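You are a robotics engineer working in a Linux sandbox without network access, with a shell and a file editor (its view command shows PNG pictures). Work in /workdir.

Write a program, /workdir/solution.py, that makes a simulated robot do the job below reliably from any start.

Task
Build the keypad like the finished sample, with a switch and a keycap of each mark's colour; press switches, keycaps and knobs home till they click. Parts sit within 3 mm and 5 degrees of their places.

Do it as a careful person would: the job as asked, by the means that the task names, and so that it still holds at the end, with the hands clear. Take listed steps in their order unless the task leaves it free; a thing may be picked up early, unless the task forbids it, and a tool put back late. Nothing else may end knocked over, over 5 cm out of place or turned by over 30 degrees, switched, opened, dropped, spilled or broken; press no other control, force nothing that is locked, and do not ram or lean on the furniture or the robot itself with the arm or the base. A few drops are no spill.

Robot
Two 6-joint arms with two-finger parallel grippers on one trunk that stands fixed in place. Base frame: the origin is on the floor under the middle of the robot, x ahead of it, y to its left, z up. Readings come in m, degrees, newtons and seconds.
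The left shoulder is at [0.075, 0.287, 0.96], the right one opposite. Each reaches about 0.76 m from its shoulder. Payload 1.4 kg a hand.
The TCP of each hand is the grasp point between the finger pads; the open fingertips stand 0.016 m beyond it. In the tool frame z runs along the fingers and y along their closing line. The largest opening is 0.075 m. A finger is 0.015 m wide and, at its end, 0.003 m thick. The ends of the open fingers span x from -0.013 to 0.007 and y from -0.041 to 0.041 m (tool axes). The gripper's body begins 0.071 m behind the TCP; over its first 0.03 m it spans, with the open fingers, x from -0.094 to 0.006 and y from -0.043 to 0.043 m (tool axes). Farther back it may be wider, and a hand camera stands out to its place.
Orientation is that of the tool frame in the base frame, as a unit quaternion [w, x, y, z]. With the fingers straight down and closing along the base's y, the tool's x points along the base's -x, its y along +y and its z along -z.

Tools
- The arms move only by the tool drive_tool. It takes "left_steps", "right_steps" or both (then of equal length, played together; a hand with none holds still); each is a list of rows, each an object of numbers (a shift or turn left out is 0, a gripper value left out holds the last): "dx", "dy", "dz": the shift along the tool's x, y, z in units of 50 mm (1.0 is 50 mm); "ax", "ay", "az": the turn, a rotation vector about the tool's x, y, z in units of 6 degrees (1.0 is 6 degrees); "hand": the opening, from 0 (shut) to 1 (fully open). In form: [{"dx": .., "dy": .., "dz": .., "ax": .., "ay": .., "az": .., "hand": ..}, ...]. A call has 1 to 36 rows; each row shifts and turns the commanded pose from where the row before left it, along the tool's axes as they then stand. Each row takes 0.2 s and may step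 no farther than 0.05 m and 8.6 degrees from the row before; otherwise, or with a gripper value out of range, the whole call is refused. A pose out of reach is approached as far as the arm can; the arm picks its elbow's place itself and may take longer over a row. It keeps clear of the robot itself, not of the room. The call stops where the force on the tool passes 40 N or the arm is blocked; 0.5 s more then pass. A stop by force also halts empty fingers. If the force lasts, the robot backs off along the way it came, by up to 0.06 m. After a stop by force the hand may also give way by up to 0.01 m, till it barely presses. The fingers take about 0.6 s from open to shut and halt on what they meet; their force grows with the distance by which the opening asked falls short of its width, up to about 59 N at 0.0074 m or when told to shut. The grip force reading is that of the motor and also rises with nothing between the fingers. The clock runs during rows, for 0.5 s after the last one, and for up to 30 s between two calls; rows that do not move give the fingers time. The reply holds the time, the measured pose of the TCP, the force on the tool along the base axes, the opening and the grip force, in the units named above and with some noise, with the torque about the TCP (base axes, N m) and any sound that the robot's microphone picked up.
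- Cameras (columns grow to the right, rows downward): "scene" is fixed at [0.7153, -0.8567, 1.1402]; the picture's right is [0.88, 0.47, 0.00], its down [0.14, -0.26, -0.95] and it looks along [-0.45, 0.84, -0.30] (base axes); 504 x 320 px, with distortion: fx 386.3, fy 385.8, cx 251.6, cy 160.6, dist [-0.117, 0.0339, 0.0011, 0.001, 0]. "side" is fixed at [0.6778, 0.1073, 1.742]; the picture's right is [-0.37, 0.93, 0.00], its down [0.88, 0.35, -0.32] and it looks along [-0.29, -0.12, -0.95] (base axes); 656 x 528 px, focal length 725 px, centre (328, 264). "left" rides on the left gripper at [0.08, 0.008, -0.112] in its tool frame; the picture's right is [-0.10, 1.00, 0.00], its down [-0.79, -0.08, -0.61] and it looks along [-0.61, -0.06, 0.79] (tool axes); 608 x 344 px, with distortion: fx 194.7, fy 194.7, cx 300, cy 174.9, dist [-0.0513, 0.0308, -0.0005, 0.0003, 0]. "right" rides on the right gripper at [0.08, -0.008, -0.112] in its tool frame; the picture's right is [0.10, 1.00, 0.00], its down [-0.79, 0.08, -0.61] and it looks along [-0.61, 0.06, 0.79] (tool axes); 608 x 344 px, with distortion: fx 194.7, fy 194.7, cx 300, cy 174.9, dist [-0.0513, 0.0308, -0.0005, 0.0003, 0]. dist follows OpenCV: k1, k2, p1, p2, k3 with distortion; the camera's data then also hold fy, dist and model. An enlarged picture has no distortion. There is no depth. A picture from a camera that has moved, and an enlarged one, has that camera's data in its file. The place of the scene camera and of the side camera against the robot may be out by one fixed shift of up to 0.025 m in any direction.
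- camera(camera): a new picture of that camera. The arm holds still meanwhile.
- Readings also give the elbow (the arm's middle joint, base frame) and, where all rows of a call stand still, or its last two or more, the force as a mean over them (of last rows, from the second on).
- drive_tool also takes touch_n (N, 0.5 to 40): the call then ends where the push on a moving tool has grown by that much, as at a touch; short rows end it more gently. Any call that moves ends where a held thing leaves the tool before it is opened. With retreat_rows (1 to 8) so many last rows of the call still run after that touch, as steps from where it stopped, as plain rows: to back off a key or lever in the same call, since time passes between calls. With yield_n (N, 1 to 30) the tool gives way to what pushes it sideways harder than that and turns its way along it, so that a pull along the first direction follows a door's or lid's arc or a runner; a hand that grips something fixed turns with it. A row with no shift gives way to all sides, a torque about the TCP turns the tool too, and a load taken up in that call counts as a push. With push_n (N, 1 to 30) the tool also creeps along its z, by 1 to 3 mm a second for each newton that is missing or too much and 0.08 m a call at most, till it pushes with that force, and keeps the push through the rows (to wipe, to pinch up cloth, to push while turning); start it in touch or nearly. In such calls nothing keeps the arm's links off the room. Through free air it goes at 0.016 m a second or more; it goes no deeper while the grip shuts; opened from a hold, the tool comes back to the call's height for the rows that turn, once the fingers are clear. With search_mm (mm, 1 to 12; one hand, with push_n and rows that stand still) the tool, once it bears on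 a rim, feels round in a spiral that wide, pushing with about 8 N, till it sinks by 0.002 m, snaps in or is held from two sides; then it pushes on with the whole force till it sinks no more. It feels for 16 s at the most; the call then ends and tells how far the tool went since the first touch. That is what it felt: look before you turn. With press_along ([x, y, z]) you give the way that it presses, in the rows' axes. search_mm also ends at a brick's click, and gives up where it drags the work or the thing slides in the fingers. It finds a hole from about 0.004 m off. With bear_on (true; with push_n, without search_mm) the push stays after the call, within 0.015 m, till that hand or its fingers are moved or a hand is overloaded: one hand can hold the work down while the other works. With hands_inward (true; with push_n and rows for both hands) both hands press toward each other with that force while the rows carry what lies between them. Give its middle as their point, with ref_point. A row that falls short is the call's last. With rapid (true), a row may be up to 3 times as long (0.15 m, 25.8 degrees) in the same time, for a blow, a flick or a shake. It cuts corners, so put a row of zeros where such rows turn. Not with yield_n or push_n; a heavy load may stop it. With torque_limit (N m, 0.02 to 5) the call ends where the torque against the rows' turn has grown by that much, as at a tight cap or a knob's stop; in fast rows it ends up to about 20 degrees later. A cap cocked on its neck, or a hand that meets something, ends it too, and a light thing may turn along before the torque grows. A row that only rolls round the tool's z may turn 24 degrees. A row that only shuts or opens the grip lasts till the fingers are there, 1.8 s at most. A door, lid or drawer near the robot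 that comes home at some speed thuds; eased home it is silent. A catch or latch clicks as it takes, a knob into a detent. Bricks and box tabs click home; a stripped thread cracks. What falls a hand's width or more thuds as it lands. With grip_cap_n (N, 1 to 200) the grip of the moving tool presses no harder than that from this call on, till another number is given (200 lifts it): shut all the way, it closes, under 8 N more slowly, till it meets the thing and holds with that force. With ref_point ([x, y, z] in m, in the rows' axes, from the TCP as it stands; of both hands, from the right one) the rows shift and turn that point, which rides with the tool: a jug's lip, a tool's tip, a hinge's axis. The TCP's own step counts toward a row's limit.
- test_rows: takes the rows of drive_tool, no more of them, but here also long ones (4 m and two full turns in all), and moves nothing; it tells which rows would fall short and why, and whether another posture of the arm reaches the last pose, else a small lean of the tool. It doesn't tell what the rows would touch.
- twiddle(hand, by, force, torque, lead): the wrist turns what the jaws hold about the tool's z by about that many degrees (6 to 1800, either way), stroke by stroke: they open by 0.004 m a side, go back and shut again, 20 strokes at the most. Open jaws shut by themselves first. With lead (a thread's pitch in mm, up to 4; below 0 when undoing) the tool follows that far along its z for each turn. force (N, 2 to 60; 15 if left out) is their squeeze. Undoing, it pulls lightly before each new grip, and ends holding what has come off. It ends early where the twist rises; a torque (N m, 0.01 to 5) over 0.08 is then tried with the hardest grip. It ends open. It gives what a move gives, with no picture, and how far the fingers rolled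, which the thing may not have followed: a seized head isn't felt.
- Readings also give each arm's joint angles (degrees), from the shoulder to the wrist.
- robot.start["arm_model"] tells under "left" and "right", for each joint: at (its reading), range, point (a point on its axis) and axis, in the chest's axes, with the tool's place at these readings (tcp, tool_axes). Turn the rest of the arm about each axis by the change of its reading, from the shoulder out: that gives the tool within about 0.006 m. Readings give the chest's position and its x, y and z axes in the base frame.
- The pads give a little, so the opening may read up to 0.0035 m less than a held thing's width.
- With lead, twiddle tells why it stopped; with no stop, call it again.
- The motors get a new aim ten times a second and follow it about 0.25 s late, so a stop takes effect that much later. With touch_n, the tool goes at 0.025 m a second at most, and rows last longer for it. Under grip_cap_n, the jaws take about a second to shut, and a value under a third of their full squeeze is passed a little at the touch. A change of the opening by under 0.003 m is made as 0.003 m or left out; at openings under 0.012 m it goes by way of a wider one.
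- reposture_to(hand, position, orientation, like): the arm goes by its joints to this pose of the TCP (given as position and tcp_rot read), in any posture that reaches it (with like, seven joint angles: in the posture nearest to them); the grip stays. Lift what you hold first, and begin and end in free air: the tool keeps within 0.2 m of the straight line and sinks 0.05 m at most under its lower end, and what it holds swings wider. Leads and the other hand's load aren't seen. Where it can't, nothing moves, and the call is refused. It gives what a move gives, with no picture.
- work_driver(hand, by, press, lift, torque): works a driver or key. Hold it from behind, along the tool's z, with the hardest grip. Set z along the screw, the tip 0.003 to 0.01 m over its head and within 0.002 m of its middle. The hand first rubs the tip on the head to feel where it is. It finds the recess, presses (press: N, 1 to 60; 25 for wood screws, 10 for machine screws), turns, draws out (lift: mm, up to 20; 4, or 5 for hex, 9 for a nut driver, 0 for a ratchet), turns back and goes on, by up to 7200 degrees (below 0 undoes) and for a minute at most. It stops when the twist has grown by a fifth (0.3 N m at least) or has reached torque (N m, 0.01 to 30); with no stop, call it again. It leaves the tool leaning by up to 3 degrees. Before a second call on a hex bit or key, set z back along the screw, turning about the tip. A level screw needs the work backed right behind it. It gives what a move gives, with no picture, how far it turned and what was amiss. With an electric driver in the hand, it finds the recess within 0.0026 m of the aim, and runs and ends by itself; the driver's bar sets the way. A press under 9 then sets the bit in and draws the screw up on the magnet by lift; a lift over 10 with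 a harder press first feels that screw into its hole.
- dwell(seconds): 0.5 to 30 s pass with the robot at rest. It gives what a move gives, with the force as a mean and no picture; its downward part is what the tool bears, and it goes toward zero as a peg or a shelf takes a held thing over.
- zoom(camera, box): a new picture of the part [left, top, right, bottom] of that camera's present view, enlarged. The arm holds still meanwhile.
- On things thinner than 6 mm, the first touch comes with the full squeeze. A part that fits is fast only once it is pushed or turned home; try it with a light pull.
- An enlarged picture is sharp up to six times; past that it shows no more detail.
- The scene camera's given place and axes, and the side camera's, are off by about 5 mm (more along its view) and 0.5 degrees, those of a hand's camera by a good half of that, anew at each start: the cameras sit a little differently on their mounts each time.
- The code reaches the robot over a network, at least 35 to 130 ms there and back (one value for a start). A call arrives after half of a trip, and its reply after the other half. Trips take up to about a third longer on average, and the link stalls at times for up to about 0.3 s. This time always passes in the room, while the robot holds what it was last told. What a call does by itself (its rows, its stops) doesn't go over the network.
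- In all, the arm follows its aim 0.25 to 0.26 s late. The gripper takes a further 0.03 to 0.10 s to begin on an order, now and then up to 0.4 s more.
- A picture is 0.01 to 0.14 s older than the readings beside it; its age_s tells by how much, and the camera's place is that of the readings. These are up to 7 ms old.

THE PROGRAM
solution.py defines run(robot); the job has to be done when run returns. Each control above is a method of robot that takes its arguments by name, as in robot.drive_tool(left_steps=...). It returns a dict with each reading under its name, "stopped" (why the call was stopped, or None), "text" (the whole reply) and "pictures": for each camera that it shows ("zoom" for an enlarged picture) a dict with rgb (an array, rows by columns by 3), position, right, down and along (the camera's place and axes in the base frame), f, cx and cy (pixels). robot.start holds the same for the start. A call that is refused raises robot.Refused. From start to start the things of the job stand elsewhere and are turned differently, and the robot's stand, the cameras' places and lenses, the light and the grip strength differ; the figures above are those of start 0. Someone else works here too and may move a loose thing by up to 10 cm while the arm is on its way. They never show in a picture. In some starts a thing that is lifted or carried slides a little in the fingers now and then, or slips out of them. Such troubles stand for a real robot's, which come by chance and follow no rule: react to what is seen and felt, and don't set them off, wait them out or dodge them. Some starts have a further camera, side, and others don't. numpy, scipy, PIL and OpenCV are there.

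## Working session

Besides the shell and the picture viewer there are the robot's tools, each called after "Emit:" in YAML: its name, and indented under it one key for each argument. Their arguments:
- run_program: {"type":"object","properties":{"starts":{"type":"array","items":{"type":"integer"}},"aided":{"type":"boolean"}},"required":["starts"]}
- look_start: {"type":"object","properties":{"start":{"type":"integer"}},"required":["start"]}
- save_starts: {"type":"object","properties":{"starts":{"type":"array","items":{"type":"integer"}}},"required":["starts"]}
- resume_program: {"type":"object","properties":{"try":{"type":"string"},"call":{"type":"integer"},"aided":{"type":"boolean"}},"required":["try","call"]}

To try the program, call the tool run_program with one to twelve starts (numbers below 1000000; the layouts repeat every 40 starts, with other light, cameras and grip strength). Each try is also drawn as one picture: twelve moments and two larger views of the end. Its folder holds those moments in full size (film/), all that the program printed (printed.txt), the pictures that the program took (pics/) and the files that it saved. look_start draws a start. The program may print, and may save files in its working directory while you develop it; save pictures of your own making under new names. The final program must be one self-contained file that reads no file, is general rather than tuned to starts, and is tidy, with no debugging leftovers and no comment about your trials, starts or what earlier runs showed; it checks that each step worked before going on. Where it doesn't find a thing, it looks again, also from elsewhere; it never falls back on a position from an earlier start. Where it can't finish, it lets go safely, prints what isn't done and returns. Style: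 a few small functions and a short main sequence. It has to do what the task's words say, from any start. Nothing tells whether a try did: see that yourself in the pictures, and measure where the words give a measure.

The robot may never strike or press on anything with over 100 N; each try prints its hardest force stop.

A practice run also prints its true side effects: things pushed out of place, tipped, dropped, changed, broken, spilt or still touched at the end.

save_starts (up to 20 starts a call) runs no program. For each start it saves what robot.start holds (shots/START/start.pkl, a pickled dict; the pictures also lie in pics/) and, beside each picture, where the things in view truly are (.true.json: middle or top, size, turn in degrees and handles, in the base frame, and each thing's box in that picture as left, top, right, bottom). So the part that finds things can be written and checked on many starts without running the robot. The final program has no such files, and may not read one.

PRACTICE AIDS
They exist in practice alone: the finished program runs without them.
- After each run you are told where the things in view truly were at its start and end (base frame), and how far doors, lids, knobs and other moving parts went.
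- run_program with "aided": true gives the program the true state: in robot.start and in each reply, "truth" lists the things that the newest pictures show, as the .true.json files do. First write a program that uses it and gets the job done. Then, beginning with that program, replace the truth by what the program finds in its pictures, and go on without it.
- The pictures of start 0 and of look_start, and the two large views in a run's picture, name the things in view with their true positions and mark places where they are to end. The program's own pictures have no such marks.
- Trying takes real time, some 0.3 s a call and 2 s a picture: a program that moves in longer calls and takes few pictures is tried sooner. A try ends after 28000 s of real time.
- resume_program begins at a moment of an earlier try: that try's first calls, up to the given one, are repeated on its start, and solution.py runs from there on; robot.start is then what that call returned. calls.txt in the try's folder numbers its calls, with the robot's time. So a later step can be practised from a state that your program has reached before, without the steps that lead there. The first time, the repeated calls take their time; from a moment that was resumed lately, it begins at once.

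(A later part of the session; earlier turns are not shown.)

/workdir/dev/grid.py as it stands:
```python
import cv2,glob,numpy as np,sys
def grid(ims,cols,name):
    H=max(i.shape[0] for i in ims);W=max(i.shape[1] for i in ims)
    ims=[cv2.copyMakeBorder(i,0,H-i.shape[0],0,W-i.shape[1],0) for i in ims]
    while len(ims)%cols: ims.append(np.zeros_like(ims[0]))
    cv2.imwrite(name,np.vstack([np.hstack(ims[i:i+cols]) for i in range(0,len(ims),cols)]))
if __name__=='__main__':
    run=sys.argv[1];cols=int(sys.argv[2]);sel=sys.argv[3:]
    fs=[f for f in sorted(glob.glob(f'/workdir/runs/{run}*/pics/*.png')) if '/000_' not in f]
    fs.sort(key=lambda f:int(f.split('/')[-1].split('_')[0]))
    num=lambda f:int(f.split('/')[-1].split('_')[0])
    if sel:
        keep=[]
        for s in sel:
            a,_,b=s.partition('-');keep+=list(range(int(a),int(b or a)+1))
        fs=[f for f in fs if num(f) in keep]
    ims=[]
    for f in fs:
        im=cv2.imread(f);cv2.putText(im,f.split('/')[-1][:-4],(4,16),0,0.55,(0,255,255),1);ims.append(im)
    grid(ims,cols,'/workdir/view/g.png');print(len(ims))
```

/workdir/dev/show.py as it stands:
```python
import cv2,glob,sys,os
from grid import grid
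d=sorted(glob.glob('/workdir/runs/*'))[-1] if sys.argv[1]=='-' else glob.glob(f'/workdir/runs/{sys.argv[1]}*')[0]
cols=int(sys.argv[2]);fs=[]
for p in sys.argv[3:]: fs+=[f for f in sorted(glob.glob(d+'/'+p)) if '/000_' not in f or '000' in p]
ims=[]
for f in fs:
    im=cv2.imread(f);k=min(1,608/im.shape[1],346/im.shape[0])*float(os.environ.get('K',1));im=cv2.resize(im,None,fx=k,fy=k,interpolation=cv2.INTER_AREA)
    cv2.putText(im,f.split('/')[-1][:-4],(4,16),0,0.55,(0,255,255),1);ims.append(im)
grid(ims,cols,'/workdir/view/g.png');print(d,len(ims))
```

View /workdir/view/g1.png

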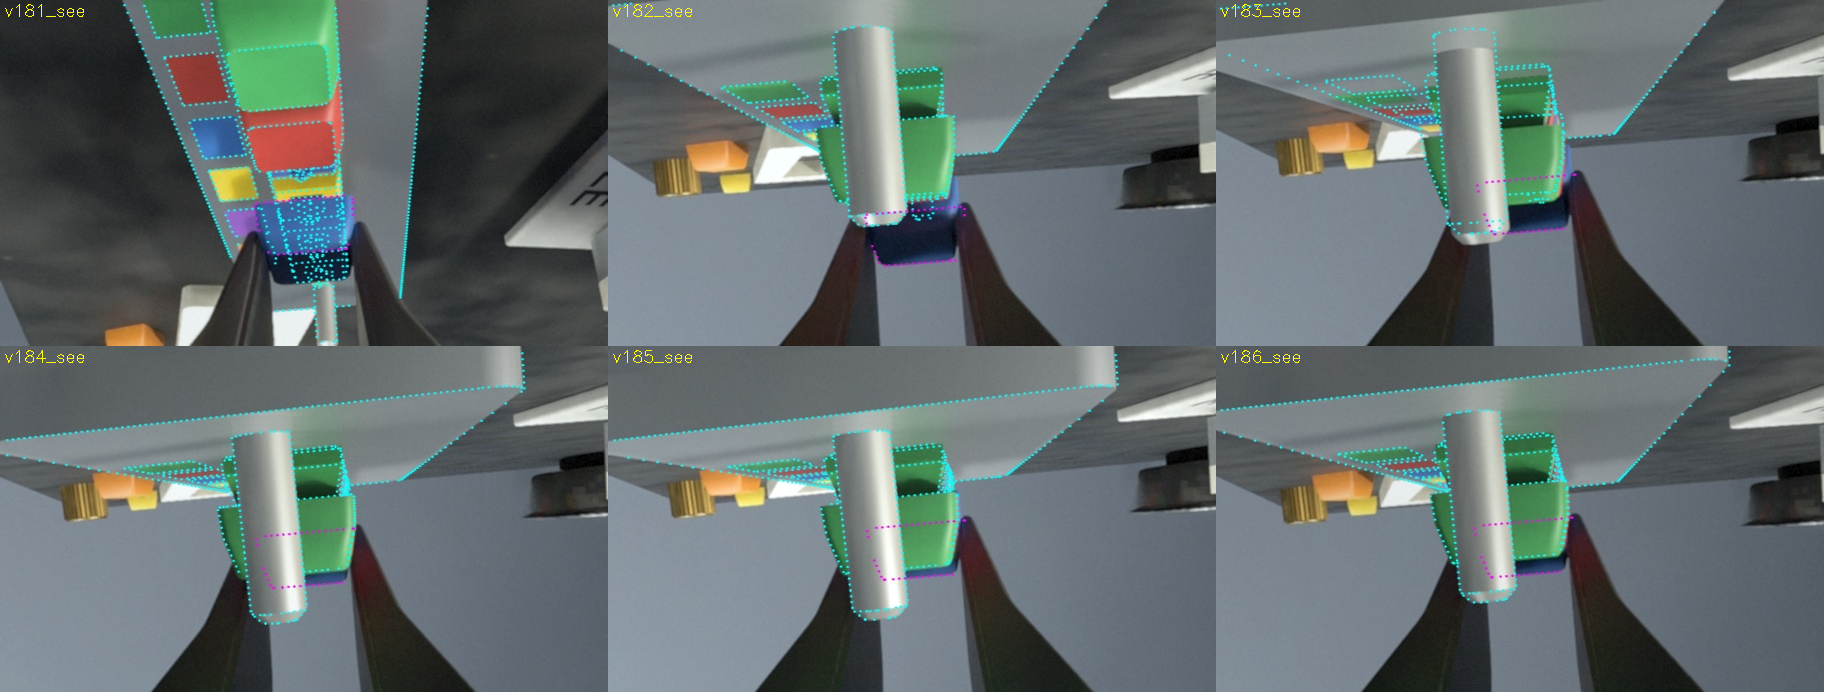

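View /workdir/view/g.png

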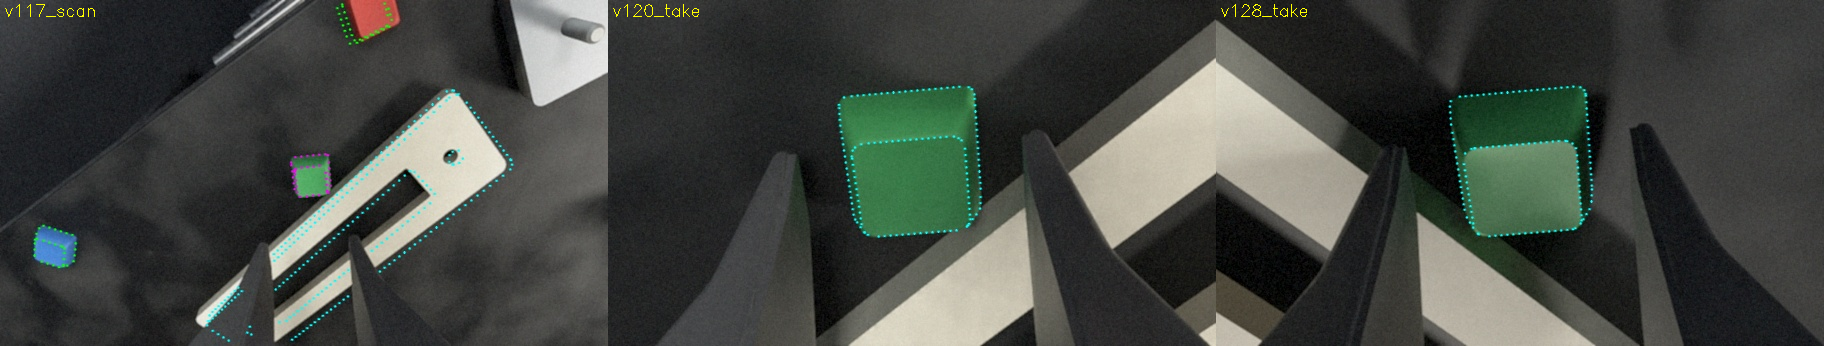

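```bash
cd /workdir/runs; for f in 026*/log.txt 029*/log.txt; do awk -v F=${f%%/*} '/^==/{p=$2" "$3} /held q[0-9.]*\/[0-9.]* d\[ ?-?0\. +-?0\. +-?0\. ?\]/{ if (last!=p) print F,p,":",prev,"\n        ",$0; last=p} {prev=$0}' $f; done | sed 's/ case q[0-9.]*//; s/rim.*//; s/  */ /g' | cut -c1-150 | head -60; grep -h "held q" 026*/log.txt 029*/log.txt | sed 's/.*held q\([0-9.]*\).* d\[\([^]]*\)\].*/\1 \2/' | python3 -c "
import sys,numpy as np
a=np.array([[float(x) for x in l.split()] for l in sys.stdin]);print(len(a));print(np.percentile(a,[1,5,25,50,75,95,99],axis=0).round(2))"
```

```text
026_start1 yellow switch : gripped 14.5 lag [ 2.3 1.8 -1. ] 
 see v067 W held q0.43/0.79 d[0. 0. 0.] rel <[ 8.7 -2.8 37.6] [2.2 2.6 0.2]> 
026_start1 orange switch : see v098 held q0.88 d[ 0.6 -0.1 0.2] rel <[-0.7 -0.2 9.8] [0. 0.3 0. ]> 
 see v099 held q0.48/0.79 d[0. 0. 0.] rel <[-0.9 0.4 2.9] [0.5 1.5 0. ]> 
026_start1 purple keycap : see v160 W held q0.86 d[0.7 0.1 0.8] rel <[ 4.7 -5.8 25.8] [-0.3 0.7 -0.5]> 
 see v161 held q0.34/0.89 d[0. 0. 0.] rel <[-3.8 0.3 17.1] [0. 0.8 0.1]> 
026_start10 green switch : gripped 14.5 lag [-0.8 -0. -2.2] 
 see v011 W held q0.34/0.70 d[0. 0. 0.] rel <[-1.8 -2.8 44.1] [ 1. -1. 0.3]> 
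026_start10 blue switch : gripped 14.5 lag [-1.1 0.7 -3.9] 
 see v039 W held q0.37/0.70 d[0. 0. 0.] rel <[ 0.7 -2.7 38.2] [ 0.1 3.8 -0.2]> 
026_start10 orange switch : gripped 14.5 lag [-1.6 -1.5 0.1] 
 see v083 W held q0.38/0.78 d[0. 0. 0.] rel <[-1.3 1.1 40.1] [0.1 0.4 0.3]> 
026_start10 blue keycap : see v116 W held q0.86 d[0.8 0.1 0.5] rel <[ 3.3 -0.5 28.7] [0.9 1.2 1.8]> 
 see v117 held q0.45/0.93 d[0. 0. 0.] rel <[-4.1 0.8 18.2] [-0.1 1.4 0.7]> 
026_start10 yellow keycap : see v125 W held q0.88 d[ 0.6 -0.1 0.7] rel <[ 2.1 0.8 31. ] [ 0.2 0.6 -1.4]> 
 see v126 held q0.26/0.82 d[0. 0. 0.] rel <[ 0.6 0.2 17.6] [-0.3 0.1 0.3]> 
026_start31 purple switch : see v105 W held q0.67 d[ 0.5 -0. 0.8] rel <[-5.3 3.4 38.9] [ 0.1 0.9 -0.1]> 
 see v106 held q0.29/0.73 d[0. 0. 0.] rel <[ 0.3 -0.3 15.9] [-0.2 -0.4 -0.2]> 
026_start31 purple keycap : gripped 16.6 lag [ 2.5 -5.8 -3.6] 
 see v185 W held q0.26/0.85 d[0. 0. 0.] rel <[-4.2 7.2 27.6] [-0.4 2.6 -0.5]> 
026_start31 brass knob : see v209 W held q0.78 d[0.8 0.1 0.5] rel <[-5.1 -4.6 31.7] [-0.7 -0.9 -0.3]> 
 see v210 held q0.26/0.70 d[0. 0. 0.] rel <[ 1.6 -1.2 24. ] [0.2 2.5 0.4]> 
029_start1047 yellow switch : gripped 14.4 lag [-2.3 -1.2 -5. ] 
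 see v083 W held q0.38/0.69 d[0. 0. 0.] rel <[-3.4 -0.6 39.1] [-0.6 -0.7 -0. ]> 
029_start1047 purple switch : see v098 W held q0.33/0.59 d[-0.4 0.2 -0.3] rel <[-2.8 0.3 38.5] [-1.2 -2.1 0.5]> 
 see v099 held q0.30/0.71 d[0. 0. 0.] rel <[ 4.9 0.1 20.4] [ 0.2 0.7 -0.4]> 
029_start1047 orange switch : gripped 14.4 lag [-2.5 -1.6 -6.4] 
 see v113 W held q0.39/0.72 d[0. 0. 0.] rel <[-1.9 3.1 44.2] [-0.3 0.6 0.7]> 
029_start1047 red keycap : see v151 held q0.86 d[0.3 0.4 0.7] rel <[-3.2 0.2 16. ] [ 0.6 0.6 -0.3]> 
 see v152 held q0.34/0.80 d[0. 0. 0.] rel <[-0.7 -0.2 9.4] [0.2 0.3 0.3]> 
029_start1051 green switch : see v035 W held q0.58 d[0.7 0.3 0.6] rel <[ 5.4 2.1 41.2] [-0.5 -4.5 0.4]> 
 see v036 held q0.32/0.78 d[0. 0. 0.] rel <[-2.9 -0.8 17.6] [0.1 0.2 0.2]> 
029_start1051 red keycap : gripped 16.6 lag [ -1.6 1.5 -10.8] 
 see v149 W held q0.29/0.81 d[0. 0. 0.] rel <[ 7.5 3.9 39.4] [ 0.4 -2.2 0.7]> 
029_start1051 yellow keycap : see v173 W held q0.95 d[0.8 0.5 0.9] rel <[ 5.5 1.9 34.3] [-0.5 1. -0.1]> 
 see v174 held q0.47/0.94 d[0. 0. 0.] rel <[-3.4 0.6 17.2] [-0.5 0.8 0.5]> 
029_start1051 orange keycap : see v209 W held q0.86 d[0.7 0.5 0.8] rel <[ 3.6 2.4 35.8] [-0.2 0.7 1.2]> 
 see v210 held q0.38/0.87 d[0. 0. 0.] rel <[-3.2 -0.1 15.6] [0.2 0.2 0.4]> 
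029_start1054 green switch : see v029 W held q0.58 d[ 0.7 -0.1 0.4] rel <[ 7.2 -0.8 44.4] [ 1.1 2.6 -1.2]> 
 see v030 held q0.32/0.68 d[0. 0. 0.] rel <[-4.9 2.4 19. ] [ 0.4 1.4 -0. ]> 
029_start1054 blue switch : see v061 W held q0.72 d[ 0.6 -0.1 0.4] rel <[ 4. 1. 42.6] [0.9 2.4 0.6]> 
 see v062 held q0.43/0.79 d[0. 0. 0.] rel <[-0.7 2.3 20.4] [ 0.5 0.3 -0.2]> 
029_start1054 purple switch : see v110 W held q0.68 d[ 0.4 -0. 0.8] rel <[ 6. -2.8 36.2] [ 1.4 3.1 -0.5]> 
 see v111 held q0.32/0.77 d[0. 0. 0.] rel <[-2.6 2. 18.8] [ 0.7 0.7 -0. ]> 
029_start1054 yellow keycap : see v195 W held q0.88 d[0.7 0.1 0.8] rel <[ 3.7 -3.9 23.2] [-1.2 0.9 -0.2]> 
 see v196 held q0.26/0.77 d[0. 0. 0.] rel <[-3.2 1.2 16.8] [-0.6 0.5 0.9]> 
029_start1059 red keycap : see v111 held q0.69 d[ 0.9 -0.2 0.3] rel <[ 0.1 0.4 10.3] [0.1 0.3 0.2]> 
 see v112 held q0.43/0.68 d[0. 0. 0.] rel <[ 0.6 1.6 10.6] [ 0.2 -30.1 0.2]> 
029_start1059 blue keycap : gripped 16.5 lag [-1. 0.1 -2.3] 
 see v140 W held q0.25/0.70 d[0. 0. 0.] rel <[ 2.3 -2.6 25. ] [-1. 1.7 0.3]> 
029_start1059 orange keycap : see v236 W held q0.69 d[ 0.7 -0. 0.9] rel <[ 2.1 -0.7 24.6] [-0.8 0.1 -0. ]> 
 see v237 held q0.28/0.72 d[0. 0. 0.] rel <[-0.4 0.2 16.2] [ 1.1 -0.2 -1. ]> 
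029_start1060 green switch : see v034 W held q0.56 d[0.6 0. 0.4] rel <[-3.5 -3.6 44.7] [-3.1 -1.4 0.7]> 
 see v035 held q0.29/0.69 d[0. 0. 0.] rel <[ 1.7 -0.1 17.2] [ 0. 0.6 -0.2]> 
029_start1060 blue switch : see v074 W held q0.29/0.55 d[ 0.5 -0.1 0.4] rel <[-3.3 -2.5 40. ] [-2.5 -1.8 0.4]> 
 see v075 held q0.29/0.70 d[0. 0. 0.] rel <[ 0.8 0.6 16.4] [ 0.3 1.1 -0.1]> 
029_start1060 purple switch : see v105 W held q0.25/0.60 d[ 0.3 -0.1 0.3] rel <[-0.5 -3.7 40.1] [-3.1 -1.3 0.2]> 
 see v106 held q0.23/0.73 d[0. 0. 0.] rel <[-0.2 -0.2 18.2] [ 0.1 1.3 -0.2]> 
029_start1060 orange switch : see v119 W held q0.61 d[ 0.7 -0. 0.4] rel <[ 0.3 -1.5 45.6] [-1.7 -1.6 -0.4]> 
 see v120 held q0.34/0.82 d[0. 0. 0.] rel <[-0.3 0.8 18.2] [0.3 0.7 0.4]> 
686
[[ 0.22 -0.3  -0.3  -0.3 ]
 [ 0.28 -0.1  -0.2  -0.2 ]
 [ 0.64  0.   -0.1   0.  ]
 [ 0.76  0.2   0.    0.1 ]
 [ 0.84  0.4   0.1   0.4 ]
 [ 0.91  0.6   0.4   0.7 ]
 [ 0.96  0.8   0.4   0.9 ]]
```

```bash
cd /workdir/dev; grep -A8 "== purple switch" ../runs/029_start1054/log.txt | head -12 | cut -c1-150; grep -B3 -A3 "not where" ../runs/029_start1062/log.txt | cut -c1-150;  grep -A22 "^case" ../runs/029_start1054/log.txt | cut -c1-100; grep -n -A4 "^81[6-9]" ../runs/029_start1059/calls.txt | head -12; python3 show.py 029_start1054 3 'v09[89]*' 'v10[0-3]*'
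```

```text
== purple switch t=485.9 real 394
  scan v098 11
  plan purple switch left cost 1.9 tilt 36 from <[651.  229.7 745.6] [0.5 0.  0.6]> q0.74 to <[550.  20. 750.] [  0.   0. -60.]> STOP-OVER
!! purple switch: it is not where it was seen
== purple switch t=495.6 real 400
  scan v099 11
  scan v100 11
  plan purple switch left cost 47.4 tilt 44 from <[707.9 244.7 744.8] [0.1 0.  0.4]> q0.76 to <[550.  20. 750.] [  0.   0. -30.]> STOP-OVER
   take v101 q0.71 tip [-2.7  3.7 22.3] lean 0.1
   take v102 q0.66 tip [-2.1 -0.9  5.1] lean 0.2
  gripped 14.2 lag [2.5 2.6 0.1]
  scan v103 11
== green switch t=126.8 real 151
  scan v022 16
  plan green switch left cost 0.0 tilt 0 from <[387.9 145.3 751.9] [-0.5  0.5 38.4]> q0.62 to <[390. 100. 750.] [  0.   0. -90.]> STOP-OVER
!! green switch: it is not where it was seen
== green switch t=144.1 real 158
  scan v023 15
  scan v024 16
--
   press 16
   see v203  case q0.64
  inspect v204 <[ 0.8  0.4 -2.5] [-0.7  0.4  0. ]> q0.77
END {'calls': 369, 'relay': 6, 'setbacks': {'green switch: it is not where it was seen': 1}, 'poke': 5}
case <[593.4 -70.4 754.7] [   0.5    0.4 -169.8]> {'case': np.float64(0.772107344269793), 'sample': 
   green switch <[407.   82.5 754.6] [ 1.2  0.4 81.1]> 0.63
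   blue switch <[409.1 151.4 754.7] [-0.2  0.6 27.7]> 0.50
   brass knob <[ 619.3 -197.6  747. ] [-0.1  0.  -0.1]> 0.33
   red switch <[403.1 218.7 754.4] [-0.   0.4 27.8]> 0.57
   white bezel <[ 513.1 -148.   754.3] [ 0.   0.  -0.6]> 0.69
   blue keycap <[419.4 -34.8 755.4] [ 0.2 -0.6 18.5]> 0.71
   yellow keycap <[488.6  33.6 753.9] [ 0.3 -0.6 18.5]> 0.68
   green keycap <[ 507.2 -307.8  755.3] [-0.4 -0.5 78.8]> 0.61
   brass knob <[459.7 -78.2 750.5] [-0.1 -0.2 -0. ]> 0.60
   purple keycap <[ 548.4 -305.7  754.9] [ 0.1 -0.7  5.8]> 0.59
   orange switch <[ 500.9 -228.3  756.5] [ 0.2 -0.  74.2]> 0.56
   purple switch <[477.4  89.4 752.2] [ 0.1  0.2 36.5]> 0.55
   orange keycap <[ 646.2 -151.3  753.6] [ 0.1 -0.5 19.2]> 0.54
   red keycap <[ 633.1 -333.5  754.6] [-0.4 -0.3 63.6]> 0.50
   yellow switch <[567.1  11.8 752.6] [ 0.  -0.3 79.7]> 0.44
left skew <[0. 0. 0.] [ 0.6 -2.5  0.6]> mount <[  79.5    8.8 -111.4] [-28.4 -31.3  91.8]>
right skew <[0. 0. 0.] [ 1.1 -0.7 -0.3]> mount <[  80.4   -7.1 -109.3] [-30.6 -27.8  81.1]>
site <[470. 120. 752.] [ -0.   -0.  -94.8]> case <[593.4 -70.4 754.7] [   0.5    0.4 -169.8]> t=42.7
  scan v007 15
site <[470. 120. 752.] [ -0.   -0.  -94.8]> case <[593.4 -70.4 754.7] [   0.5    0.4 -169.8]> t=54.4
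  scan v008 15
  scan v009 15
816:816 1734.7 s drive_tool
817:817 1734.8 s zoom
818:818 1737.8 s drive_tool
819:819 1737.9 s zoom
820-820 1738.9 s drive_tool
821-821 1740.8 s drive_tool
822-822 1744.2 s drive_tool
823-823 1744.2 s zoom
/workdir/runs/029_start1054 6
```

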